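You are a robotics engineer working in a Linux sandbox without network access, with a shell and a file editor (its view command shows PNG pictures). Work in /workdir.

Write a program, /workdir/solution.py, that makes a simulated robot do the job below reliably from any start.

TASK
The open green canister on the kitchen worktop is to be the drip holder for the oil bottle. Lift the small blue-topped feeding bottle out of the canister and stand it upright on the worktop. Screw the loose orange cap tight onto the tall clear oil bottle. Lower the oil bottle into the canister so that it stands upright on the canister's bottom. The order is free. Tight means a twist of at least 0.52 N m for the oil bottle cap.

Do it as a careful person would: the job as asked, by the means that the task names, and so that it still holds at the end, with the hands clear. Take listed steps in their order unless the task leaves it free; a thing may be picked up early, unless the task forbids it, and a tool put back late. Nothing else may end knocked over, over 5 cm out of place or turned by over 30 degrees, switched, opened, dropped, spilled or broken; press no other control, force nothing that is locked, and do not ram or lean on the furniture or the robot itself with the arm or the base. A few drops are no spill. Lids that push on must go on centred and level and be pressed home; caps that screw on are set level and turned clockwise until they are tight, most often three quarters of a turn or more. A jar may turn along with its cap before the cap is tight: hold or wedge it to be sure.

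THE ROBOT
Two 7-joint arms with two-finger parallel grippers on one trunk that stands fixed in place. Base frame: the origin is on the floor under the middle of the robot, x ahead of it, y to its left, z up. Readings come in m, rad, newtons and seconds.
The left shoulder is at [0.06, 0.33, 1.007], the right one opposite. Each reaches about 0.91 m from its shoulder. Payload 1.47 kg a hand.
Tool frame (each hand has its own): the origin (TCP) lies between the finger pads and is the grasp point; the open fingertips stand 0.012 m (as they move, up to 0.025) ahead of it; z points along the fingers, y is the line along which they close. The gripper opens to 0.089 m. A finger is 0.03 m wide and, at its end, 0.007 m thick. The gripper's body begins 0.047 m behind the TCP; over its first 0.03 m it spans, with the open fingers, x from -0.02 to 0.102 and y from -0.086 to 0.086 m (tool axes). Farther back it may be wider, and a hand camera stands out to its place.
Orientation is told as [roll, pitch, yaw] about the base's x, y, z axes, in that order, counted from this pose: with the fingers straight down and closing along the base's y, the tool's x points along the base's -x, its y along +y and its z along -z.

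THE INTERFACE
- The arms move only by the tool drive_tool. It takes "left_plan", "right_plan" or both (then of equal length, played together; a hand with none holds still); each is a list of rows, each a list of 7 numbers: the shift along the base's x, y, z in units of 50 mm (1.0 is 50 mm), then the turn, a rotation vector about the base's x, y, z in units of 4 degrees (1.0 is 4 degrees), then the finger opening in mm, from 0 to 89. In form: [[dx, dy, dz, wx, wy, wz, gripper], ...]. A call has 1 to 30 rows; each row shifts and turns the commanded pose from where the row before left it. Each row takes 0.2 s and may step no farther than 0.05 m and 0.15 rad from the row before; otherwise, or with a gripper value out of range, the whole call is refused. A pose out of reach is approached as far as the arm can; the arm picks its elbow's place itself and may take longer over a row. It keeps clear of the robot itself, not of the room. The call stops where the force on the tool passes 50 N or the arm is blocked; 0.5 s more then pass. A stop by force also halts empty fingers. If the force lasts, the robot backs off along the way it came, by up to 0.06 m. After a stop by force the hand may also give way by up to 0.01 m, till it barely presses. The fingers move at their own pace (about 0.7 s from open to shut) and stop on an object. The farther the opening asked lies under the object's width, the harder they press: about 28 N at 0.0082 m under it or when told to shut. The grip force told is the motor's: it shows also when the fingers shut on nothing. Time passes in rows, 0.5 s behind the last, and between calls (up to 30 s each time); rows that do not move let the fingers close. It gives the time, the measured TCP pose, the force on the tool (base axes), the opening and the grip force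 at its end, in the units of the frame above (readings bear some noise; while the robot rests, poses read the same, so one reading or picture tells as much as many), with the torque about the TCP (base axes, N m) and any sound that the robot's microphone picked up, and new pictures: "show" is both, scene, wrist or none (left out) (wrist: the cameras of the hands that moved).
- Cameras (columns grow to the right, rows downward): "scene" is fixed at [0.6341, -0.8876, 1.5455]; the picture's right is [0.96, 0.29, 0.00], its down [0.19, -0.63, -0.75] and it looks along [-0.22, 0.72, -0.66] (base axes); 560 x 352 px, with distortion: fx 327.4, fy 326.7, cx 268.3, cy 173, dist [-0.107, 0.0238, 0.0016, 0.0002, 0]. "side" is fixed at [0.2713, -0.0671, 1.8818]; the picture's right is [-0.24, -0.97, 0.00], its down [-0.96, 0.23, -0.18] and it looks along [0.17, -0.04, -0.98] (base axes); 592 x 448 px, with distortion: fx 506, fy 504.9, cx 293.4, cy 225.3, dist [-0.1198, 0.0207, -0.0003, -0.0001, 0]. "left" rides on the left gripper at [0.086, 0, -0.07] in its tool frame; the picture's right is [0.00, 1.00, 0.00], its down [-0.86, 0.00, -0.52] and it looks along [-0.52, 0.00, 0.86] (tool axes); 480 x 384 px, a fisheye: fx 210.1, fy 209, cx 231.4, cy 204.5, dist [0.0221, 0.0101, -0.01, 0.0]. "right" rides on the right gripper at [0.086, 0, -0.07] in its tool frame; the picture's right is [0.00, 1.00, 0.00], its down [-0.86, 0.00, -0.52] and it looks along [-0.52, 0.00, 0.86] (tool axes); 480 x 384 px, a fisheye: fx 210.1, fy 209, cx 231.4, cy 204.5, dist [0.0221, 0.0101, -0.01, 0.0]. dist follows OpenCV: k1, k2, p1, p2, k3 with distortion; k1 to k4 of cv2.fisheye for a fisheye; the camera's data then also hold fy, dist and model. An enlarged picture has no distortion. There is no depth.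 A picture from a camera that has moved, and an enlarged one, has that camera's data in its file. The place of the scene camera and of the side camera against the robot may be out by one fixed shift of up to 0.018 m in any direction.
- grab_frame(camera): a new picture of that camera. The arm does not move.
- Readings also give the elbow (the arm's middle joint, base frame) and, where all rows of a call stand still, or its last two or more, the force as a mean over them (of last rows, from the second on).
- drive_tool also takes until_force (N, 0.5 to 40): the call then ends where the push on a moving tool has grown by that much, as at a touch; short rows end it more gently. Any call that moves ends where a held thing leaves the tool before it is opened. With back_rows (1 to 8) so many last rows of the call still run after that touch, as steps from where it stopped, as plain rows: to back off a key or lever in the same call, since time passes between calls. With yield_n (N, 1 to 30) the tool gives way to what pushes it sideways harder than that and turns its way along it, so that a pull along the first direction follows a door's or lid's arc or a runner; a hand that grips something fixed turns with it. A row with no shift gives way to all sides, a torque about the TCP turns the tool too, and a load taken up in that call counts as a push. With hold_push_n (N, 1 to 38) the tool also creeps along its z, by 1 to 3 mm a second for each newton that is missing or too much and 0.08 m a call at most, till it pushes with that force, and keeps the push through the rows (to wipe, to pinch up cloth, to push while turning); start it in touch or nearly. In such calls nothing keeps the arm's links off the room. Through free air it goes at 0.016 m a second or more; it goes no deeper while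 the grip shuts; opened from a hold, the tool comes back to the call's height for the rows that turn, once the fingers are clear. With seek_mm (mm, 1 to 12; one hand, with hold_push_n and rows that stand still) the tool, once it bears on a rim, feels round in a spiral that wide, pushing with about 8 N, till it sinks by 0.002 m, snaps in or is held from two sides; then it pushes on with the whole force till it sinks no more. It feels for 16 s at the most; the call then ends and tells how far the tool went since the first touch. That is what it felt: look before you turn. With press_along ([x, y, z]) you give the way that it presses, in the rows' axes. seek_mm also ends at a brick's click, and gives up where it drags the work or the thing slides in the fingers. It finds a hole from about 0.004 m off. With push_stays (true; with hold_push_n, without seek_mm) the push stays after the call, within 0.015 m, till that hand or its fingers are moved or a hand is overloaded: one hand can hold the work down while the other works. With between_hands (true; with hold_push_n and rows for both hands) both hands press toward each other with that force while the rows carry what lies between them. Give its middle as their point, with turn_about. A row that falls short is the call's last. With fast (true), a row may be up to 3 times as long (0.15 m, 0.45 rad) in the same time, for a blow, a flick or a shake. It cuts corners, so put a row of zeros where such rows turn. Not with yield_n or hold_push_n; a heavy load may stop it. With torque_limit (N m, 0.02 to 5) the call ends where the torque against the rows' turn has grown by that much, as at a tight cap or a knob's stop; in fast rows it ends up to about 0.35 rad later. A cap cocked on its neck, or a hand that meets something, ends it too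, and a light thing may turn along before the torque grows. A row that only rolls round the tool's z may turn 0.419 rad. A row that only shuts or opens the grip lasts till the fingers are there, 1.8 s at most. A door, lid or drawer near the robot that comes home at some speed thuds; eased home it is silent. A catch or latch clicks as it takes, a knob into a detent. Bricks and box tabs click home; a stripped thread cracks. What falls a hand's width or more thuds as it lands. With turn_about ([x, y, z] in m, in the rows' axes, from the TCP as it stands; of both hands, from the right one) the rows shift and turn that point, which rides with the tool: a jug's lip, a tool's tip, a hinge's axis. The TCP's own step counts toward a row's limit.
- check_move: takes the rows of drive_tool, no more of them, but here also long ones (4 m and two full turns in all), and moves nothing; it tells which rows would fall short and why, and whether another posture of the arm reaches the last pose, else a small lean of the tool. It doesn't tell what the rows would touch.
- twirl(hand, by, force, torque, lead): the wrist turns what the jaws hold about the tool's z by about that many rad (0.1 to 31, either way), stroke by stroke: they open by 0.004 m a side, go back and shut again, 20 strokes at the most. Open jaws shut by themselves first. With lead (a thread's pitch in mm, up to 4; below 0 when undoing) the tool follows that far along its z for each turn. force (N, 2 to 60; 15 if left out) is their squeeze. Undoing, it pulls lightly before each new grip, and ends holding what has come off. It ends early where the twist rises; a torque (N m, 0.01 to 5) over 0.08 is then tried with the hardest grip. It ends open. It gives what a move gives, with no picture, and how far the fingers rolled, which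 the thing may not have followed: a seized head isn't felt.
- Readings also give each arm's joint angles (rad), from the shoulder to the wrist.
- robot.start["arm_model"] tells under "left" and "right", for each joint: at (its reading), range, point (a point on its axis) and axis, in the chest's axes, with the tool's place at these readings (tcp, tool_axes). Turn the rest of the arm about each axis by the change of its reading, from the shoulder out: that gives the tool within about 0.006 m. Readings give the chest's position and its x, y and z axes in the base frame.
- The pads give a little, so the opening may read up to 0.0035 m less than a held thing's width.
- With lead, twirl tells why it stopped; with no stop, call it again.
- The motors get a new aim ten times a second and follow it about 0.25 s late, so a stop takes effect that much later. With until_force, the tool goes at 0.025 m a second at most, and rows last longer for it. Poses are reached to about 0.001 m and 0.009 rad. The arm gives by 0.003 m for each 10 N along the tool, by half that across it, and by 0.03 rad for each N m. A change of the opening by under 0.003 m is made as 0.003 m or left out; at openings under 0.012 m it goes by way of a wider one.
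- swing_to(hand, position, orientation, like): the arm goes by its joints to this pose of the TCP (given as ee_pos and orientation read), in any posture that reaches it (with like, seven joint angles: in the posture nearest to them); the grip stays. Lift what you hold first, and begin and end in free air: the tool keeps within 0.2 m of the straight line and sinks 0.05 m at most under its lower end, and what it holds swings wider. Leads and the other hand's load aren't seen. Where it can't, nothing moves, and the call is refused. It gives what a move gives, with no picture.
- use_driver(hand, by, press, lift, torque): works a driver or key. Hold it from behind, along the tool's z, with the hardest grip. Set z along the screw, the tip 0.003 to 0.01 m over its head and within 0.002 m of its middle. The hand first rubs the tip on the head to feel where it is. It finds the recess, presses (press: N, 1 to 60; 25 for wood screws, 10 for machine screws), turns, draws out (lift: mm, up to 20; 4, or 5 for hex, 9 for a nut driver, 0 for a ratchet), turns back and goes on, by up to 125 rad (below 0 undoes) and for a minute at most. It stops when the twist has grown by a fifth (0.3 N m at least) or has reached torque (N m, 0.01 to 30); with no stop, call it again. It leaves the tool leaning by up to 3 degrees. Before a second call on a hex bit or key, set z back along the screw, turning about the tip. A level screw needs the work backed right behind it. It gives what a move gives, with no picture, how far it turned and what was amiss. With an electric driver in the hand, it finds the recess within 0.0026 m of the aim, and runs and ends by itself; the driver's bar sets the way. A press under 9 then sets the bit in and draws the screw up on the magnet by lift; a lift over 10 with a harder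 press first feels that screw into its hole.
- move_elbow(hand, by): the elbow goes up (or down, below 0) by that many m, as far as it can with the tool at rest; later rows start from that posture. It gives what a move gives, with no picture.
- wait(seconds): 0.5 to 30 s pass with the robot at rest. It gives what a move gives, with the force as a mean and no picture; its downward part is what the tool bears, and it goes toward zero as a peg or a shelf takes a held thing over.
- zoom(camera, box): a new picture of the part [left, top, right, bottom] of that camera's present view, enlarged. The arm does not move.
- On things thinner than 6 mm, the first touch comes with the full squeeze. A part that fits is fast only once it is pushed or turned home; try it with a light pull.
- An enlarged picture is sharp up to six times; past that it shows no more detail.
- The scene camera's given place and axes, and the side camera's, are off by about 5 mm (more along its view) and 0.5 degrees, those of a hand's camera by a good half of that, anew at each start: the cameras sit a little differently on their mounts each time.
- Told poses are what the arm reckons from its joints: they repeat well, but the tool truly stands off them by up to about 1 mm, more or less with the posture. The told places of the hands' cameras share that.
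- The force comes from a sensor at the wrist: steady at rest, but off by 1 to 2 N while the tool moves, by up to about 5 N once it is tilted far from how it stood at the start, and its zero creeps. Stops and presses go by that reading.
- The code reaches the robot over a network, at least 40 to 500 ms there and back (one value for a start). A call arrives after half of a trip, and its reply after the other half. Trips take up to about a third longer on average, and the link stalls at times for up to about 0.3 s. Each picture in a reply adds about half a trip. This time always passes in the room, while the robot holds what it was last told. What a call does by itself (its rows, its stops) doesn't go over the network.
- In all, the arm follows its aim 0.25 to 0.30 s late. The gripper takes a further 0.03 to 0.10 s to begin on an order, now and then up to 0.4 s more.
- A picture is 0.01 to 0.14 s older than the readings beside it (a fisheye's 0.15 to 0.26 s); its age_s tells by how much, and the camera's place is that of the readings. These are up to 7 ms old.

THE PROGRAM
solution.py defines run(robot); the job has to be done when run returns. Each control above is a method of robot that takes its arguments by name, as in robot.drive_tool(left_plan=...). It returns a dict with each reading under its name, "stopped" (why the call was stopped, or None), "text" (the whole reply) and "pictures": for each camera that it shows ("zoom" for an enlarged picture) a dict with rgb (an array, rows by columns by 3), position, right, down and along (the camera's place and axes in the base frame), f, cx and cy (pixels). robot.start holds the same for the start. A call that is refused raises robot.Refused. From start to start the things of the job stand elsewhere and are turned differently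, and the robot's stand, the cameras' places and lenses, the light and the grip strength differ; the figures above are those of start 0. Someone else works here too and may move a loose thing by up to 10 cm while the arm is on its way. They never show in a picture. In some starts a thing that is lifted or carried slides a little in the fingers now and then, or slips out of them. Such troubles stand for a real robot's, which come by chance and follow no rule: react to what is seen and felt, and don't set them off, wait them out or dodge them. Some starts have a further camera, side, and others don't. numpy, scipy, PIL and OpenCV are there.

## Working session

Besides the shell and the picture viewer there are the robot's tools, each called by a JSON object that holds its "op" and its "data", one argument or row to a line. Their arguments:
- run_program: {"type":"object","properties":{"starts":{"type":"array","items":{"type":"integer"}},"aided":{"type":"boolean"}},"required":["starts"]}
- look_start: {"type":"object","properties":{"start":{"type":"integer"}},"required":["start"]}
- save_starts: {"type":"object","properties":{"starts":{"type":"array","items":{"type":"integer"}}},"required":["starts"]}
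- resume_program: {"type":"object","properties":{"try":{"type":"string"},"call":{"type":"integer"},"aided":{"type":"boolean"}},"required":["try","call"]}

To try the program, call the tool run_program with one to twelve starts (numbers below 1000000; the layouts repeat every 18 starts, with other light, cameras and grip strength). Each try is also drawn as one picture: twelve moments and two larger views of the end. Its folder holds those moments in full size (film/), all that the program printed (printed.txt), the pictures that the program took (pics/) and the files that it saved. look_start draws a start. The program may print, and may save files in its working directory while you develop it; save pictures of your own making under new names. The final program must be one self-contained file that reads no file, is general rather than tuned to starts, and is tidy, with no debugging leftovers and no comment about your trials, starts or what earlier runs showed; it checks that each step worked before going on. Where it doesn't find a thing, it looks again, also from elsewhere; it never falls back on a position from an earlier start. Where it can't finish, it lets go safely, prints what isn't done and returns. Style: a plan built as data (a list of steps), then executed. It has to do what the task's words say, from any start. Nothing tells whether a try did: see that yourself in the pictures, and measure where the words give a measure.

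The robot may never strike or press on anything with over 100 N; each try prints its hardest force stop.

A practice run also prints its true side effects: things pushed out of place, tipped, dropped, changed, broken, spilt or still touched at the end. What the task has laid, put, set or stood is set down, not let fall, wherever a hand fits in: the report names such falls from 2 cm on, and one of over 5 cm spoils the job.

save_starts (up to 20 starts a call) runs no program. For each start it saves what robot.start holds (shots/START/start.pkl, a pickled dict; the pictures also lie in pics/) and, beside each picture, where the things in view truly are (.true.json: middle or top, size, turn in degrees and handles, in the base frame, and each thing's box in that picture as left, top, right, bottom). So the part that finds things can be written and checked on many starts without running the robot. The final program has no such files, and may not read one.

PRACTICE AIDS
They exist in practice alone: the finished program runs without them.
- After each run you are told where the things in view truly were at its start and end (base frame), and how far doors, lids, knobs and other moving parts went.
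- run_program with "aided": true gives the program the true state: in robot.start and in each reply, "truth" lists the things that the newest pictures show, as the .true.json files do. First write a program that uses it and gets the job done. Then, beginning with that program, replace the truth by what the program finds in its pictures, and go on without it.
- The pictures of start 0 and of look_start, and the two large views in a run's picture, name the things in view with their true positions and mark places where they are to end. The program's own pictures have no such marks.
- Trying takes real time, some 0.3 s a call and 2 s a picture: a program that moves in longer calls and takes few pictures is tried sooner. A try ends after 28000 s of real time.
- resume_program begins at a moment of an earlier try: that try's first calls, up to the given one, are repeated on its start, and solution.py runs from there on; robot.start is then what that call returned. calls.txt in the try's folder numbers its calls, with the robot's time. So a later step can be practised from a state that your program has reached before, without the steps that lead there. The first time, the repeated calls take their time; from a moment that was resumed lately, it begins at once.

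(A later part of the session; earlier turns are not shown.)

```bash
cd /workdir; cat dev/mk.sh; wc -l dev/main.py; sed -n 1,330p dev/main.py
```

```text
cd /workdir/dev
if [ "$1" = clean ]; then cp main.py ../solution.py; else cat main.py trace.py $2 > ../solution.py; fi
python3 -c "import ast;ast.parse(open('/workdir/solution.py').read())"
759 dev/main.py
"""Cap the oil bottle, take the feeding bottle out of the canister and stand the oil bottle in its place.

The right hand holds the oil bottle on the worktop while the left hand screws the cap on; the right hand
then moves both bottles. Things are found by their coloured outlines in the pictures of the hands' cameras.
Lengths are in m and angles in rad; only finger openings are in mm. The place of a thing is the middle of its foot.
"""
from collections import namedtuple

import cv2
import numpy as np
from scipy.spatial.transform import Rotation

deg = np.radians
UP = np.array([0.0, 0.0, 1.0])
FINGERS_DOWN = np.diag([-1.0, 1.0, -1.0])

# ------------------------------------------------------------------------------------------------ the things

# colour: weights on R, G and B; circles: radius and height of the two edges of the part that has this colour.
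Thing = namedtuple("Thing", "name colour circles hollow radius height")
ORANGE, BLUE, GREEN = (1.0, -1.0, 0.0), (-1.0, 0.3, 0.7), (-1.0, 1.5, -0.5)
BOTTLE = Thing("open oil bottle", ORANGE, ((0.0202, 0.1753), (0.0201, 0.1773)), True, 0.031, 0.198)
CAP = Thing("cap", ORANGE, ((0.0212, 0.0), (0.0210, 0.0194)), False, 0.021, 0.049)
CAPPED = Thing("capped oil bottle", ORANGE, ((0.0209, 0.1766), (0.0208, 0.2012)), False, 0.031, 0.231)
FEEDER = Thing("feeding bottle", BLUE, ((0.021, 0.128), (0.021, 0.150)), False, 0.025, 0.150)
CANISTER = Thing("canister", GREEN, ((0.0508, 0.0), (0.0553, 0.1425)), False, 0.055, 0.142)
CANISTER_FLOOR = 0.004
CAP_SEAT = 0.184
TWIST = 0.72

# ------------------------------------------------------------------------------------------------- the robot

SHOULDERS = {"left": np.array([0.06, 0.33, 1.007]), "right": np.array([0.06, -0.33, 1.007])}
POSTURES = {"left": [0.1, -0.7, 0.0, 2.1, 0.25, 1.4, -0.7], "right": [0.0, -0.3, 0.0, 1.4, 0.0, 1.4, 0.0]}
LOOKOUTS = {  # x, y and bearing of a hand that looks down on the worktop
    "left": [(0.36, 0.22, deg(-50)), (0.42, 0.02, deg(-40)), (0.36, -0.12, deg(-60)), (0.52, 0.04, deg(-30))],
    "right": [(0.40, -0.34, 0.0), (0.45, -0.16, 0.0), (0.54, -0.28, 0.0), (0.34, -0.20, deg(30)), (0.42, -0.46, 0.0)],
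}
LOOKOUT_HEIGHT, LOOKOUT_TILT = 1.17, deg(30)
WORK_AREA = np.array([[0.26, -0.62], [0.86, 0.16]])
TOP_DOWN_REACH = 0.62
WRIST_RANGE = 2.6
FINGERTIPS = 0.0215
HAND = np.array([  # spheres that cover a hand: x, y, z in its tool frame, and radius
    [0, 0.04, 0, 0.018], [0, -0.04, 0, 0.018], [0, 0.05, -0.04, 0.025], [0, -0.05, -0.04, 0.025],
    [0, 0.05, -0.075, 0.035], [0, -0.05, -0.075, 0.035], [0.07, 0, -0.075, 0.032],
    [0, 0, -0.12, 0.045], [0, 0, -0.18, 0.045], [0, 0, -0.24, 0.055],
])

# height of the TCP over the thing's foot, tilt of the fingers, opening to come and go with, reading when shut
Grasp = namedtuple("Grasp", "height tilt opening width")
GRASPS = {
    BOTTLE: Grasp(0.075, deg(90), 89, 0.057),
    CAP: Grasp(0.027, 0.0, 60, 0.041),
    FEEDER: Grasp(0.130, deg(28), 59, 0.049),
    CAPPED: Grasp(0.148, deg(65), 74, 0.057),
}


class Setback(Exception):
    """A step has not worked out."""


def require(condition, complaint):
    if not condition:
        raise Setback(complaint)


# -------------------------------------------------------------------------------------------------- geometry

def unit(vectors):
    return vectors / np.maximum(np.linalg.norm(vectors, axis=-1, keepdims=True), 1e-9)


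def at(point, z):
    return np.array([point[0], point[1], z])


def apart(a, b):
    """Distance over the ground."""
    return np.linalg.norm(a[..., :2] - b[..., :2], axis=-1)


def heading(bearing):
    return np.array([np.cos(bearing), np.sin(bearing), 0.0])


def tool(bearing, tilt):
    """Axes of a hand whose camera side faces `bearing` and whose fingers are raised that way by `tilt`."""
    x = np.cos(tilt) * heading(bearing) + np.sin(tilt) * UP
    z = np.sin(tilt) * heading(bearing) - np.cos(tilt) * UP
    return np.stack([x, np.cross(z, x), z], 1)


def grid(low, high, pace):
    ticks = (np.arange(a, b + pace / 2, pace) for a, b in zip(low, high))
    return np.stack(np.meshgrid(*ticks, indexing="ij"), -1)


def gap(spheres, radii, places):
    """Least distance of a group of spheres from the things standing at `places`."""
    gaps = [np.hypot(np.maximum(apart(spheres, foot) - thing.radius, 0),
                     np.maximum(spheres[..., 2] - foot[..., 2] - thing.height, 0)) - radii
            for thing, foot in places.items()]
    return np.min(gaps, axis=(0, -1))


def hand_gap(position, bearing, tilt, places):
    return gap(position[..., None, :] + HAND[:, :3] @ tool(bearing, tilt).T, HAND[:, 3], places)


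def lack(value, wanted):
    return np.maximum(wanted - value, 0)


# ---------------------------------------------------------------------------------------------------- seeing

class View:
    """A picture of a hand's camera, plain or enlarged."""

    def __init__(self, picture, correction):
        self.picture = picture
        self.eye = np.array(picture["position"], float) + correction
        self.axes = np.array([picture[key] for key in ("right", "down", "along")], float)
        self.rgb = np.asarray(picture["rgb"], np.float32)

    def project(self, points):
        lens = self.picture
        x, y, z = np.moveaxis((points - self.eye) @ self.axes.T, -1, 0)
        if lens.get("model") == "fisheye":
            radius = np.hypot(x, y) + 1e-12
            angle = np.minimum(np.arctan2(radius, z), 1.45)
            scale = angle * np.polyval([*lens["dist"][::-1], 1.0], angle**2) / radius
        else:
            scale = 1 / np.maximum(z, 1e-3)
        return np.stack([lens["cx"] + lens["f"] * x * scale, lens["cy"] + lens.get("fy", lens["f"]) * y * scale], -1)

    def tint(self, colour):
        """How much of the colour each pixel has, whatever its brightness."""
        return np.maximum(self.rgb @ np.float32(colour) / (self.rgb.sum(-1) + 20), 0)

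    def sample(self, image, points):
        pixels = self.project(points).astype(np.float32)
        values = cv2.remap(image, pixels.reshape(len(pixels), -1, 2), None, cv2.INTER_LINEAR, borderValue=np.nan)
        return values.reshape(pixels.shape[:-1])


def outline(thing, feet, eye, count):
    """Points on the outline that the coloured part of an upright thing shows to `eye`, and their outward normals."""
    spokes = np.array([heading(turn) for turn in np.linspace(0, 2 * np.pi, count, endpoint=False)])

    def normals_at(points):
        normals = unit(np.cross(np.cross(UP, spokes), eye - points))
        return normals * np.sign((normals * spokes).sum(-1, keepdims=True))

    low, high = (feet[..., None, :] + height * UP + radius * spokes for radius, height in thing.circles)
    points = np.where(((low - high) * normals_at(high)).sum(-1, keepdims=True) > 0, low, high)
    return points, normals_at(points)


def likeness(view, image, thing, feet):
    """For each place, the share of the outline that has the thing's colour inside and not outside."""
    points, normals = outline(thing, feet, view.eye, 20)
    depths = np.array([[-0.008], [-0.0015 if thing.hollow else -0.004], [0.005]])
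    deep, rim, outside = np.moveaxis(view.sample(image, points[:, :, None] + depths * normals[:, :, None]), -1, 0)
    contrast = 2 * (rim - np.maximum(deep, outside)) if thing.hollow else np.minimum(rim, deep) - outside
    return np.nan_to_num(np.clip(contrast / 0.25, -0.2, 1)).mean(-1)


def guesses(view, thing, low, high):
    """The likeliest places of the thing within a box, best first."""
    feet = grid(low, high, 0.0025 if thing.hollow else 0.004).reshape(-1, 3)
    image = view.tint(thing.colour)
    scores = np.concatenate([likeness(view, image, thing, feet[i:i + 2000]) for i in range(0, len(feet), 2000)])
    for _ in range(3):
        if scores.max() < 0.3:
            return
        best = feet[np.argmax(scores)]
        yield best
        scores[np.linalg.norm(feet - best, axis=-1) < 0.02] = 0


def edge_offsets(view, image, points, normals, span, pixel):
    """How far along each normal the colour ends, and whether it ends clearly."""
    pace = max(pixel / 2, span / 40)
    width = int(np.ceil(max(1.5 * pixel, 0.0008) / pace))
    half = int(np.ceil(span / pace)) + width
    offsets = np.arange(-half, half + 1) * pace
    profiles = view.sample(image, points[:, None] + offsets[:, None] * normals[:, None])
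    kernel = np.r_[np.ones(width), 0, -np.ones(width)] / width
    drops = np.nan_to_num(np.lib.stride_tricks.sliding_window_view(profiles, len(kernel), 1) @ kernel)
    offsets = offsets[width:-width]
    best = np.argmax(drops * (1 - 0.4 * (offsets / offsets[-1]) ** 2), 1)
    strength = drops[np.arange(len(best)), best]
    nearby = np.abs(offsets - offsets[best, None]) <= width * pace
    peaks = np.maximum(drops - 0.7 * strength[:, None], 0) * nearby + 1e-12
    return peaks @ offsets / peaks.sum(1), strength > 0.08


def fit(view, thing, foot):
    """Shift the thing's outline onto the colour edges; gives its place and the share of the outline that fits."""
    image = view.tint(thing.colour)
    for span in (0.008, 0.005, 0.003, 0.002, 0.002):
        points, normals = outline(thing, foot, view.eye, 90)
        pixel = np.linalg.norm(points.mean(0) - view.eye) / view.picture["f"]
        offsets, clear = edge_offsets(view, image, points, normals, span, pixel)
        slack, shift = max(pixel, 0.0004), np.zeros(3)
        for scale in (span / 2, span / 4, span / 8, 0, 0):
            weights = clear / (1 + ((offsets - normals @ shift) / max(scale, slack)) ** 2) ** 2
            shift = np.linalg.solve(normals.T * weights @ normals + 20 * span * np.eye(3), normals.T @ (weights * offsets))
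        foot = foot + shift
    return foot, np.mean(clear & (np.abs(offsets - normals @ shift) < 2 * slack))


def agreement(views, points):
    """How well two views agree on the pattern at each point of a level grid; it is high only on the bare worktop."""
    def blur(image, sigma):
        return cv2.GaussianBlur(image, (0, 0), sigma)

    shades = [np.nan_to_num(view.sample(np.log(view.rgb.sum(-1) + 30), points)) for view in views]
    a, b = (np.clip(blur(shade, 0.8) - blur(shade, 3), -0.15, 0.15) for shade in shades)
    return blur(a * b, 7) / (np.sqrt(blur(a * a, 7) * blur(b * b, 7)) + 1e-4)


def level_grid(area, z):
    return grid(at(area[0], z), at(area[1], z), 0.002)[:, :, 0]


def worktop_level(views):
    middle = WORK_AREA.mean(0) + [[-0.14, -0.2], [0.1, 0.2]]
    heights = np.arange(0.70, 0.90, 0.002)
    scores = [agreement(views, level_grid(middle, z)).mean() for z in heights]
    require(max(scores) > 0.25, "the worktop is not to be made out")
    return heights[np.argmax(scores)]


# ---------------------------------------------------------------------------------------------------- an arm

class Arm:
    def __init__(self, robot, name):
        self.robot, self.name = robot, name
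        self.reply = robot.start
        self.opening = 89
        self.load = None
        self.camera_shift = np.zeros(3)

    def read(self, key):
        return np.array(self.reply[f"{self.name}_{key}"], float)

    @property
    def position(self):
        return self.read("ee_pos")

    @property
    def axes(self):
        return Rotation.from_euler("xyz", self.read("orientation")).as_matrix() @ FINGERS_DOWN

    @property
    def wrist(self):
        return self.read("joint angles")[6]

    @property
    def attitude(self):
        """Bearing and tilt; the bearing is counted so that turning to another one keeps the wrist in its range."""
        _, y, z = self.axes.T
        outward = self.outward(self.position)
        bearing = outward + (np.arctan2(y[0], -y[1]) - outward + np.pi) % (2 * np.pi) - np.pi
        return bearing, np.arctan2(z @ heading(bearing), -z[2])

    def outward(self, point):
        x, y, _ = point - SHOULDERS[self.name]
        return np.arctan2(y, x)

    def row(self, shift=(0, 0, 0), turn=(0, 0, 0)):
        return [*map(float, np.divide(shift, 0.05)), *map(float, np.divide(turn, deg(4))), float(self.opening)]

    def drive(self, rows, **options):
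        """Run the rows; tells whether they were stopped."""
        for first in range(0, len(rows), 30):
            self.reply = self.robot.drive_tool(**{f"{self.name}_plan": rows[first:first + 30]}, **options)
            if self.load and self.read("grip_width") < 0.025:
                lost, self.load = self.load, None
                raise Setback(f"the {lost.name} has slipped out of the fingers")
            if self.reply["stopped"]:
                return True
        return False

    def rows_to(self, target, attitude, pace):
        shift, start = target - self.position, self.attitude
        end = start if attitude is None else attitude
        turn = np.linalg.norm(np.subtract(end, start))
        count = int(np.ceil(max(np.linalg.norm(shift) / pace, turn / (0.07 if self.load else 0.12), 1)))
        frames = [self.axes] + [tool(*between) for between in np.linspace(start, end, count + 1)[1:]]
        return [self.row(shift / count, Rotation.from_matrix(new @ old.T).as_rotvec())
                for old, new in zip(frames, frames[1:])]

    def move(self, target, attitude=None, pace=None):
        """Go straight through free air and come to rest."""
        stopped = self.drive(self.rows_to(target, attitude, pace or (0.022 if self.load else 0.04)) + [self.row()])
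        require(not stopped, f"the {self.name} hand was stopped on its way")
        require(np.linalg.norm(self.position - target) < 0.008, f"the {self.name} hand does not get to its aim")

    def feel(self, target, attitude=None, force=4, pace=0.003):
        """Go slowly as far as the target or a touch; tells whether there was a touch."""
        return self.drive(self.rows_to(target, attitude, pace), until_force=force)

    def roll(self, angle, pace=0.35, **options):
        """Turn a hand that points down about its own axis, anticlockwise from above."""
        count = int(np.ceil(abs(angle) / pace + 1e-9))
        return self.drive([self.row(turn=angle / count * UP)] * count + [self.row()], **options)

    def open(self, opening):
        self.load, self.opening = None, opening
        self.drive([self.row()])

    def shut_on(self, thing):
        self.open(0)
        require(abs(self.read("grip_width") - GRASPS[thing].width) < 0.006, f"the {thing.name} is not in the fingers")
        self.load = thing

    def unfold(self):
        x, y, bearing = LOOKOUTS[self.name][0]
        orientation = Rotation.from_matrix(tool(bearing, LOOKOUT_TILT) @ FINGERS_DOWN).as_euler("xyz")
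        self.reply = self.robot.swing_to(hand=self.name, position=[x, y, LOOKOUT_HEIGHT],
                                         orientation=orientation.tolist(), like=POSTURES[self.name])
        require(np.linalg.norm(self.position - [x, y, LOOKOUT_HEIGHT]) < 0.01, f"the {self.name} arm is held up")

    def look_out(self, x, y, bearing):
        self.move(np.array([x, y, LOOKOUT_HEIGHT]), (bearing, LOOKOUT_TILT))
        return self.view()
```

```bash
cd /workdir; sed -n 330,700p dev/main.py; cat dev/trace.py
```

```text
        return self.view()

    def view(self):
        return View(self.robot.grab_frame(camera=self.name)["pictures"][self.name], self.axes @ self.camera_shift)

    def enlarge(self, view, points):
        pixels, size = view.project(points), view.rgb.shape[1::-1]
        half = max(40, 0.5 * np.ptp(pixels, axis=0).max() + 14)
        middle = (pixels.min(0) + pixels.max(0)) / 2
        box = np.clip([middle - half, middle + half], 0, size)
        if half > 110 or np.ptp(box, axis=0).min() < 30:
            return view
        reply = self.robot.zoom(camera=self.name, box=box.astype(int).ravel().tolist())
        return View(reply["pictures"]["zoom"], self.axes @ self.camera_shift)

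    def find(self, thing, low, high, view=None):
        """The place of the thing if it stands upright within the box, else None."""
        view = view or self.view()
        for guess in guesses(view, thing, low, high):
            points, _ = outline(thing, guess, view.eye, 24)
            foot, quality = fit(self.enlarge(view, points), thing, guess)
            sight = foot + np.mean(thing.circles, 0)[1] * UP - view.eye
            tolerance = 0.012 + 0.05 * abs(sight[2])
            if quality > 0.5 and low[2] - tolerance < foot[2] < high[2] + tolerance:
                # From far above, the known height tells the distance better than the size does.
                from_above = low[2] == high[2] and sight[2] < -0.11
                return foot + sight * (low[2] - foot[2]) / sight[2] if from_above else foot
        return None

    def load_place(self):
        """Where the foot of the held thing hangs now."""
        nominal = self.position - GRASPS[self.load].height * UP
        foot = self.find(self.load, nominal - [0.016, 0.016, 0.036], nominal + 0.016)
        require(foot is not None, f"the {self.load.name} does not sit right in the fingers")
        return foot

    def true_up(self, foot, sure=(1, 1, 1)):
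        """Correct the camera's place by a held thing whose place is known along the `sure` axes of the tool."""
        error = self.axes.T @ (foot - self.load_place()) * sure
        require(np.linalg.norm(self.camera_shift + error) < 0.015, f"the {self.load.name} is gripped off its middle")
        self.camera_shift += error


# --------------------------------------------------------------------------------------------------- the job

class Job:
    def __init__(self, robot):
        self.left, self.right = Arm(robot, "left"), Arm(robot, "right")
        self.level = None
        self.map = None
        self.place = dict.fromkeys((BOTTLE, CAP, FEEDER, CANISTER))

    # Keeping track of the things

    def others(self, *things):
        return {thing: foot for thing, foot in self.place.items() if thing not in things}

    def resting(self, foot):
        """The place put on what bears it: the worktop or the canister's bottom."""
        inside = apart(foot, self.place[CANISTER]) < CANISTER.radius
        return at(foot, self.level + CANISTER_FLOOR * inside)

    def spot(self, arm, thing, reach=0.13):
        near = at(self.place[thing], self.level)
        return arm.find(thing, near - [reach, reach, 0], near + [reach, reach, 0])

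    def search(self, arm, thing, view=None):
        """Look for the thing all over the worktop, from one lookout after another."""
        box = [at(corner, self.level) for corner in WORK_AREA]
        foot = arm.find(thing, *box, view)
        for lookout in LOOKOUTS[arm.name]:
            if foot is None:
                foot = arm.find(thing, *box, arm.look_out(*lookout))
        require(foot is not None, f"the {thing.name} is not to be seen standing on the worktop")
        self.place[thing] = at(foot, self.level)

    def confirm(self, arm, thing, slack=0.02):
        """See that the thing is still about where it was; gives its place as seen."""
        foot = self.spot(arm, thing)
        require(foot is not None, f"the {thing.name} is no longer where it was")
        if apart(foot, self.place[thing]) > slack:
            self.place[thing] = at(foot, self.level)
            raise Setback(f"the {thing.name} has moved")
        return at(foot, self.level)

    def free_spots(self, vacated=None):
        """Places on the worktop, and how much bare worktop lies around each."""
        points, bare = self.map
        if vacated is not None:
            bare = bare | (apart(points, vacated) < 0.05)
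        room = 0.002 * cv2.distanceTransform(np.pad(bare, 1).astype(np.uint8), cv2.DIST_L2, 5)[1:-1, 1:-1]
        spots = points[::4, ::4].reshape(-1, 3).copy()
        spots[:, 2] = self.level
        return spots, room[::4, ::4].ravel()

    # Moves that the steps share

    def usual_bearing(self, thing, foot):
        if thing is BOTTLE:
            return np.clip(deg(90) - (foot[0] - 0.38) * 1.8, deg(50), deg(95))
        return deg(60) if thing is FEEDER else deg(78)

    def roomy_bearing(self, thing, bearings, usual, standoff=0.0):
        """The bearing nearest to the usual one that leaves the hand room among the other things."""
        grasp, others = GRASPS[thing], self.others(thing)
        grip = self.place[thing] + grasp.height * UP

        def cost(bearing):
            path = np.linspace(grip, grip - standoff * heading(bearing), 3)
            return 100 * lack(hand_gap(path, bearing, grasp.tilt, others).min(), 0.03) + abs(bearing - usual)

        return min(bearings, key=cost)

    def approach(self, arm, thing, attitude, stations):
        """Pass the stations, given from the grasp, seeing at each that the thing is there; gives the grasp."""
        for station in stations:
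            arm.move(self.place[thing] + GRASPS[thing].height * UP + station, attitude)
            self.place[thing] = self.confirm(arm, thing)
        grip = self.resting(self.place[thing]) + GRASPS[thing].height * UP
        arm.move(grip + stations[-1], attitude)
        return grip

    def centre_over(self, thing):
        """The thing's place from two opposite views of the left hand, whose errors cancel; winds the wrist up."""
        left, height = self.left, self.level + 0.27
        attitude = (left.outward(self.place[thing]) - deg(30), 0.0)
        left.move(at(self.place[thing], height), attitude)
        first = self.confirm(left, thing, 0.025)
        left.roll(np.pi)
        second = self.confirm(left, thing, 0.025)
        require(apart(first, second) < 0.03, f"the two views of the {thing.name} differ")
        self.place[thing] = (first + second) / 2

    def set_down(self, arm, foot, attitude=None, hanging=None):
        """Lower the held thing onto the place till it bears."""
        hang = arm.position - (arm.load_place() if hanging is None else hanging)
        arm.move(at(foot + hang, arm.position[2]), attitude)
        if arm.position[2] - hang[2] > foot[2] + 0.04:
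            touched = arm.feel(foot + hang + 0.02 * UP, attitude, pace=0.01)
            require(not touched, f"the {arm.load.name} meets something on its way down")
        require(arm.feel(foot + hang - 0.02 * UP, attitude, force=3, pace=0.002), f"nothing bears the {arm.load.name}")

    def withdraw(self, arm):
        """Take an empty hand up and away from the things."""
        if arm.position[2] < self.level + 0.29:
            arm.move(arm.position + 0.04 * UP)
            arm.move(at(arm.position - 0.05 * arm.axes[:, 2], self.level + 0.31))

    def let_go(self, arm):
        """Put what the hand holds back where it came from, open the fingers and withdraw."""
        thing = arm.load
        if thing:
            grip = self.resting(self.place[thing]) + GRASPS[thing].height * UP
            if apart(arm.position, grip) > 0.01 and thing is not BOTTLE:
                arm.move(at(arm.position, self.level + 0.20 + GRASPS[thing].height + 0.03 * (thing is CAP)))
                arm.move(at(grip, arm.position[2]))
            arm.feel(at(arm.position, grip[2] - 0.015), force=3, pace=0.004)
        if arm.opening == 0:
            arm.open(min(89, max(GRASPS[thing].opening if thing else 70, 1000 * arm.read("grip_width") + 10)))
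        if self.level is not None:
            self.withdraw(arm)

    # The steps

    def unfold_arms(self):
        self.left.unfold()
        self.right.unfold()

    def survey(self):
        right = self.right
        self.left.move(at(LOOKOUTS["left"][0], LOOKOUT_HEIGHT), (LOOKOUTS["left"][0][2], LOOKOUT_TILT))
        views = [right.look_out(*lookout) for lookout in LOOKOUTS["right"][:2]]
        seen_level = worktop_level(views)
        points = level_grid(WORK_AREA, seen_level)
        self.map = points, agreement(views, points) > 0.4
        if self.level is None:
            self.level = seen_level
        for thing in self.place:
            self.search(right, thing, views[1] if apart(right.position, np.array(LOOKOUTS["right"][1])) < 0.005 else None)

    def hold_bottle(self):
        right, grasp = self.right, GRASPS[BOTTLE]
        usual = self.usual_bearing(BOTTLE, self.place[BOTTLE])
        bearing = self.roomy_bearing(BOTTLE, usual + deg(np.arange(-40, 11, 5)), usual, 0.11)
        attitude, back = (bearing, grasp.tilt), -heading(bearing)
        right.opening = grasp.opening
        right.move(self.place[BOTTLE] + 0.11 * back + 0.32 * UP, (bearing, deg(55)))
        self.approach(right, BOTTLE, attitude, [0.11 * back + 0.15 * UP])
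        right.move(self.place[BOTTLE] + 0.11 * back + grasp.height * UP, attitude)
        grip = self.approach(right, BOTTLE, attitude, [0.065 * back])
        require(not right.feel(grip, attitude, pace=0.01), "the hand meets something at the oil bottle")
        right.shut_on(BOTTLE)

    def bring_bottle(self):
        """Stand the oil bottle where the left hand can work on it and still has room to take the cap."""
        right, grasp, start = self.right, GRASPS[BOTTLE], self.place[BOTTLE]
        attitude = (deg(85), grasp.tilt)
        spots, room = self.free_spots(vacated=start)
        others = self.others(BOTTLE)
        way = np.linspace(start, spots, 6) + grasp.height * UP
        hand_room = np.min([hand_gap(points, bearing, grasp.tilt, others) for points, bearing
                            in zip(way[1:], np.linspace(right.attitude[0], attitude[0], 6)[1:])], 0)
        bottle_room = gap(np.moveaxis(way[1:], 0, 1) - grasp.height * UP, BOTTLE.radius, others)
        cost = (3 * lack(room, 0.042) + 3 * lack(TOP_DOWN_REACH, apart(spots, SHOULDERS["left"]))
                + lack(apart(spots, others[CAP]), 0.115) + lack(apart(spots, others[CANISTER]), 0.16)
                + 2 * lack(hand_room, 0.02) + 2 * lack(bottle_room, 0.015)
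                + 0.1 * lack(room, 0.07) + 0.01 * apart(spots, start))
        spot = spots[np.argmin(cost)]
        right.move(right.position + 0.012 * UP, pace=0.006)
        right.move(at(spot, right.position[2]), attitude, pace=0.015)
        self.place[BOTTLE] = spot
        require(right.feel(spot + (grasp.height - 0.02) * UP, attitude, force=3, pace=0.002), "nothing bears the oil bottle")
        right.open(66)
        right.move(spot + grasp.height * UP, attitude)
        right.shut_on(BOTTLE)
        right.true_up(right.position - grasp.height * UP, sure=(0, 1, 0))

    def take_cap(self):
        left, grasp = self.left, GRASPS[CAP]
        if self.spot(left, CAP) is None:
            self.search(left, CAP)
        left.opening = grasp.opening
        self.centre_over(CAP)
        cap = self.place[CAP]
        outward = left.outward(cap)
        bearing = self.roomy_bearing(CAP, outward + deg(np.arange(-150, 151, 10)), outward + deg(120))
        attitude = (bearing, 0.0)
        left.move(at(cap, left.position[2]), attitude)
        left.move(cap + 0.085 * UP, attitude)
        self.confirm(left, CAP, 0.013)
        left.move(cap + 0.045 * UP, attitude)
        left.move(cap + 0.040 * UP, attitude)
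        touched = left.feel(cap + 0.004 * UP, attitude, pace=0.0015)
        level = left.position[2] - FINGERTIPS
        require(touched and abs(level - self.level) < 0.014, "the fingers do not reach the worktop beside the cap")
        self.level = level
        self.place = {thing: at(foot, level) for thing, foot in self.place.items()}
        left.move(self.place[CAP] + grasp.height * UP, attitude)
        left.shut_on(CAP)
        left.true_up(at(cap, level))

    def seat_cap(self):
        left, grasp = self.left, GRASPS[CAP]
        left.move(at(left.position, self.level + 0.27))
        self.centre_over(BOTTLE)
        seat, attitude = self.place[BOTTLE] + CAP_SEAT * UP, (left.attitude[0], 0.0)
        hang = left.position - left.load_place()
        left.move(seat + hang + 0.030 * UP, attitude)
        left.move(seat + hang + 0.022 * UP, attitude)
        require(left.feel(seat + hang - 0.008 * UP, attitude, pace=0.002), "the cap does not meet the neck")
        if left.position[2] - hang[2] > seat[2] + 0.005:
            left.drive([left.row()] * 5, hold_push_n=8, seek_mm=5)
        cap = left.load_place()
        require(abs(cap[2] - seat[2]) < 0.005, "the cap does not go down over the neck")
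        if np.linalg.norm(left.position - cap - grasp.height * UP) > 0.002:
            left.open(grasp.opening)
            left.move(at(seat, cap[2] + grasp.height), attitude)
            left.shut_on(CAP)

    def screw_cap(self):
        left, turned = self.left, 0.0
        for _ in range(4):
            if left.wrist < -WRIST_RANGE + 0.5:
                left.open(GRASPS[CAP].opening)
                left.roll(WRIST_RANGE - left.wrist)
                left.shut_on(CAP)
            start = left.wrist
            stopped = left.roll(-WRIST_RANGE - start, pace=0.2, hold_push_n=5, torque_limit=0.2)
            turned += start - left.wrist
            if stopped:
                break
        height = left.load_place()[2] - self.level
        require(stopped and turned > 2 and height < CAP_SEAT + 0.002, "the cap does not run down its thread")

    def tighten_cap(self):
        left = self.left
        left.open(GRASPS[CAP].opening)
        if left.wrist < 0:
            left.roll(1.5)
        unloaded = left.read("wrist_torque")[2]
        left.shut_on(CAP)
        twist = 0.0
        for _ in range(25):
            left.roll(-0.04)
            twist = max(twist, left.read("wrist_torque")[2] - unloaded)
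            if twist > TWIST:
                break
        require(twist > 0.8 * TWIST, f"the cap takes no more than {twist:.2f} N m")
        left.open(GRASPS[CAP].opening)
        self.place = {CAPPED: self.place[BOTTLE], **self.others(BOTTLE, CAP)}

    def leave_bottle(self):
        self.withdraw(self.left)
        self.left.move(at(LOOKOUTS["left"][0], LOOKOUT_HEIGHT), (LOOKOUTS["left"][0][2], LOOKOUT_TILT))
        self.right.open(89)
        self.right.move(self.right.position - 0.07 * self.right.axes[:, 2])
        self.withdraw(self.right)

    def take_feeder(self):
        right, grasp = self.right, GRASPS[FEEDER]
        attitude = (self.usual_bearing(FEEDER, self.place[FEEDER]), grasp.tilt)
        right.opening = grasp.opening
        stations = [0.16 * UP - 0.03 * heading(attitude[0]), 0.06 * UP]
        grip = self.approach(right, FEEDER, attitude, stations)
        require(not right.feel(grip, attitude, force=5, pace=0.005), "the hand meets something at the feeding bottle")
        right.shut_on(FEEDER)
        right.true_up(at(right.position, grip[2] - grasp.height))

    def lift_over_rim(self):
        right = self.right
        clear = self.level + CANISTER.height + 0.03
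        right.move(at(right.position, clear + GRASPS[right.load].height), pace=0.015)
        sag = clear - right.load_place()[2]
        if sag > 0.005:
            right.move(right.position + sag * UP)

    def stand_feeder(self):
        """Stand the feeding bottle on bare worktop, out of the way of the hand that will move the oil bottle."""
        right, grasp = self.right, GRASPS[CAPPED]
        spots, room = self.free_spots()
        bearing = self.usual_bearing(CAPPED, self.place[CAPPED])
        later = [self.place[thing] + grasp.height * UP - back * heading(bearing)
                 for thing in (CAPPED, CANISTER) for back in (0.0, 0.08)]
        spheres = np.concatenate([point + HAND[:, :3] @ tool(bearing, grasp.tilt).T for point in later])
        hand_room = gap(spheres, np.tile(HAND[:, 3], len(later)), {FEEDER: spots[:, None]})
        way = np.linspace(self.place[FEEDER], spots, 6)
        cost = (3 * lack(room, 0.06) + 2 * lack(hand_room, 0.045) + 0.1 * lack(room, 0.09)
                + 3 * lack(apart(way, self.place[CAPPED]).min(0), 0.13)
                + lack(apart(spots, self.place[CAPPED]), 0.16) + lack(apart(spots, self.place[CANISTER]), 0.18)
                + 0.03 * apart(spots, self.place[FEEDER]))
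        spot, attitude = spots[np.argmin(cost)], right.attitude
        self.lift_over_rim()
        right.move(at(spot, right.position[2]), attitude)
        self.set_down(right, spot, attitude)
        require(abs(right.load_place()[2] - self.level) < 0.008, "the feeding bottle does not come down on the worktop")
        self.place[FEEDER] = spot
        right.open(80)
        right.move(right.position + 0.09 * UP)
        self.place[FEEDER] = self.confirm(right, FEEDER)
        self.withdraw(right)

    def take_capped(self):
        right, grasp = self.right, GRASPS[CAPPED]
        usual = self.usual_bearing(CAPPED, self.place[CAPPED])
        bearing = self.roomy_bearing(CAPPED, usual + deg(np.arange(-30, 21, 5)), usual, 0.07)
        attitude, back = (bearing, grasp.tilt), -heading(bearing)
        right.opening = 85
        right.move(self.place[CAPPED] + 0.10 * back + 0.31 * UP, attitude)
        grip = self.approach(right, CAPPED, attitude, [0.10 * back + 0.10 * UP, 0.07 * back + 0.02 * UP])
        require(not right.feel(grip, attitude, pace=0.01), "the hand meets something at the oil bottle")
        right.shut_on(CAPPED)
        right.true_up(at(right.position, grip[2] - grasp.height))

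    def lower_capped(self):
        left, right, grasp = self.left, self.right, GRASPS[CAPPED]
        attitude = (self.usual_bearing(CAPPED, self.place[CANISTER]), grasp.tilt)
        left.move(self.place[CANISTER] + [-0.20, 0.18, 0.32], (deg(-45), deg(50)))
        self.lift_over_rim()
        for _ in range(4):
            canister = self.spot(left, CANISTER)
            require(canister is not None, "the canister is no longer where it was")
            self.place[CANISTER] = at(canister, self.level)
            if apart(canister, right.position) < 0.01:
                break
            right.move(at(canister, right.position[2]), attitude)
        floor = self.resting(canister)
        self.set_down(right, floor, attitude)
        require(abs(right.load_place()[2] - floor[2]) < 0.008, "the oil bottle does not reach the canister's bottom")
        self.place[CAPPED] = at(floor, self.level)
        right.open(grasp.opening)
        right.move(right.position + 0.035 * UP)


# ---- dev tracing (not in the final file)
import traceback as _tb
_out = None
def _log(*a):
    print(*a, file=_out, flush=True)
def _f(v, k=1000): return None if v is None else np.round(np.asarray(v, float) * k, 1).tolist()
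_drive, _find, _fit, _run, _tu = Arm.drive, Arm.find, fit, run, Arm.true_up
def _d(self, rows, **o):
    try: return _drive(self, rows, **o)
    finally:
        r = self.reply
        extra = [l for l in r['text'].split('\n') if ':' not in l or 'sound' in l]
        _log('  t%.1f' % r['t'], self.name[0], 'n%d' % len(rows), o or '', _f(self.position), 'att', _f(np.degrees(self.attitude), 1), 'F', _f(self.read('contact_force'), 1), 'Mz %.2f' % self.read('wrist_torque')[2], 'w', _f(self.read('grip_width')), 'j7 %.2f' % self.wrist, ('STOP ' + r['stopped'][:110]) if r['stopped'] else '', extra or '')
def _fi(view, thing, foot):
    f, q = _fit(view, thing, foot); _log('      fit', thing.name, 'guess', _f(foot), '->', _f(f), 'q %.2f' % q); return f, q
def _fn(self, thing, low, high, view=None):
    f = _find(self, thing, low, high, view); _log('    FIND', self.name[0], thing.name, _f(f), 'rel', None if f is None else _f(self.axes.T @ (f - self.position))); return f
def _t(self, *a, **k):
    _tu(self, *a, **k); _log('    SHIFT', self.name, _f(self.camera_shift))
Arm.drive, Arm.find, fit, Arm.true_up = _d, _fn, _fi, _t
def _wrap(step):
    def act(job):
        _log('STEP', step.name)
        try: step.action(job)
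        except BaseException as e:
            _log('EXC', repr(e)); raise
        _log('  END level', job.level, {t.name: _f(p) for t, p in job.place.items()}, 'qL', job.left.reply['left_joint angles'], 'qR', job.right.reply['right_joint angles'])
    return step._replace(action=act)
PLAN[:] = [_wrap(s) for s in PLAN]
def run(robot):
    global _out
    _out = open('out.txt', 'w')
    try: _run(robot)
    except Exception:
        _log(_tb.format_exc()); raise
```

```bash
cd /workdir; sed -n 700,759p dev/main.py; ls dev runs; cat dev/x1.py
```

```text
        right.move(right.position + 0.035 * UP)
        right.move(right.position + 0.04 * UP - 0.10 * heading(attitude[0]))
        self.place[CAPPED] = self.confirm(right, CAPPED)
        self.withdraw(right)

    def inspect(self):
        self.survey()
        canister = self.place[CANISTER]
        require(apart(self.place[CAPPED], canister) < 0.035, "the oil bottle is not in the canister")
        require(apart(self.place[FEEDER], canister) > 0.07, "the feeding bottle is still in the canister")


# After a setback the hands named let go, and the plan goes on from the step named.
Step = namedtuple("Step", "name action hands resume")
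PLAN = [
    Step("unfold the arms", Job.unfold_arms, (), "unfold the arms"),
    Step("find the things", Job.survey, (), "find the things"),
    Step("take hold of the oil bottle", Job.hold_bottle, ("right",), "find the things"),
    Step("bring it to the left hand", Job.bring_bottle, ("right",), "find the things"),
    Step("pick up the cap", Job.take_cap, ("left",), "pick up the cap"),
    Step("set the cap on the neck", Job.seat_cap, ("left",), "pick up the cap"),
    Step("screw the cap down", Job.screw_cap, (), "screw the cap down"),
    Step("tighten the cap", Job.tighten_cap, (), "tighten the cap"),
    Step("let go of the oil bottle", Job.leave_bottle, (), "let go of the oil bottle"),
    Step("find the things again", Job.survey, (), "find the things again"),
    Step("take hold of the feeding bottle", Job.take_feeder, ("right",), "find the things again"),
    Step("stand it on the worktop", Job.stand_feeder, ("right",), "find the things again"),
    Step("take hold of the capped bottle", Job.take_capped, ("right",), "take hold of the capped bottle"),
    Step("lower it into the canister", Job.lower_capped, ("right",), "take hold of the capped bottle"),
    Step("check the result", Job.inspect, (), "check the result"),
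]
TRIES = 4


def release(job, hands):
    for hand in hands:
        try:
            job.let_go(getattr(job, hand))
        except Setback as trouble:
            print(f"While letting go: {trouble}.")


def run(robot):
    job, names = Job(robot), [step.name for step in PLAN]
    setbacks, index = dict.fromkeys(names, 0), 0
    while index < len(PLAN):
        step = PLAN[index]
        try:
            step.action(job)
            index += 1
        except (Setback, robot.Refused) as trouble:
            print(f"Setback in '{step.name}': {trouble}.")
            setbacks[step.name] += 1
            if setbacks[step.name] == TRIES:
                release(job, ("left", "right"))
                print("Not done: " + "; ".join(names[index:]) + ".")
                return
            release(job, step.hands)
            index = names.index(step.resume)
    print("Done.")
dev:
base.py
calib.py
cam.py
data.py
e1.py
e2.py
e3.py
e4.py
e5.py
e6.py
e7.py
kin.py
main.py
mk.sh
mont.py
reach.py
slides.py
stats.py
t1.py
t2.py
t3.py
trace.py
vis.py
x1.py

runs:
002_start0
003_start0
004_start0
005_start0
006_start0
007_start0
008_start1
008_start2
008_start3
008_start4
008_start5
008_start6
008_start7
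008_start8
009_start1
009_start10
009_start11
009_start12
009_start13
009_start14
009_start15
009_start16
009_start5
009_start7
009_start8
009_start9
010_start0
010_start11
011_start0

def run(robot):
    L = Arm(robot, "left"); L.unfold()
    L.move(np.array([.45, -.1, 1.09]), (deg(90), 0.0))
    cmd = L.position.copy(); out = []
    def step(d, n=1, **k):
        nonlocal cmd
        d = np.array(d) / 1000; cmd = cmd + d
        L.drive([L.row(d / n)] * n + ([] if k else [L.row()]), **k)
        print((d * 1000).round(1).tolist(), n, ((L.position - cmd) * 1000).round(1).tolist(), (L.read("orientation")[:2] * 1000).round().tolist(), end=" | ")
    for d, n in [((0,0,0),1),((0,0,0),3),((0,0,-10),1),((0,0,-5),1),((0,0,-5),1),((0,0,-2),1),((0,0,-2),1),((0,.5,0),1),((0,.5,0),1),((0,.5,0),1),((0,-.5,0),1),((0,-.5,0),1),((0,-.5,0),1),((0,0,24),1),((0,0,-10),1),((0,0,-10),1),((0,0,20),1),((0,0,-10),1),((0,0,-10),1),((0,0,20),1)]:
        step(d, n)
    print()
    for _ in range(4): step((0,0,-8), 4, until_force=4)
```

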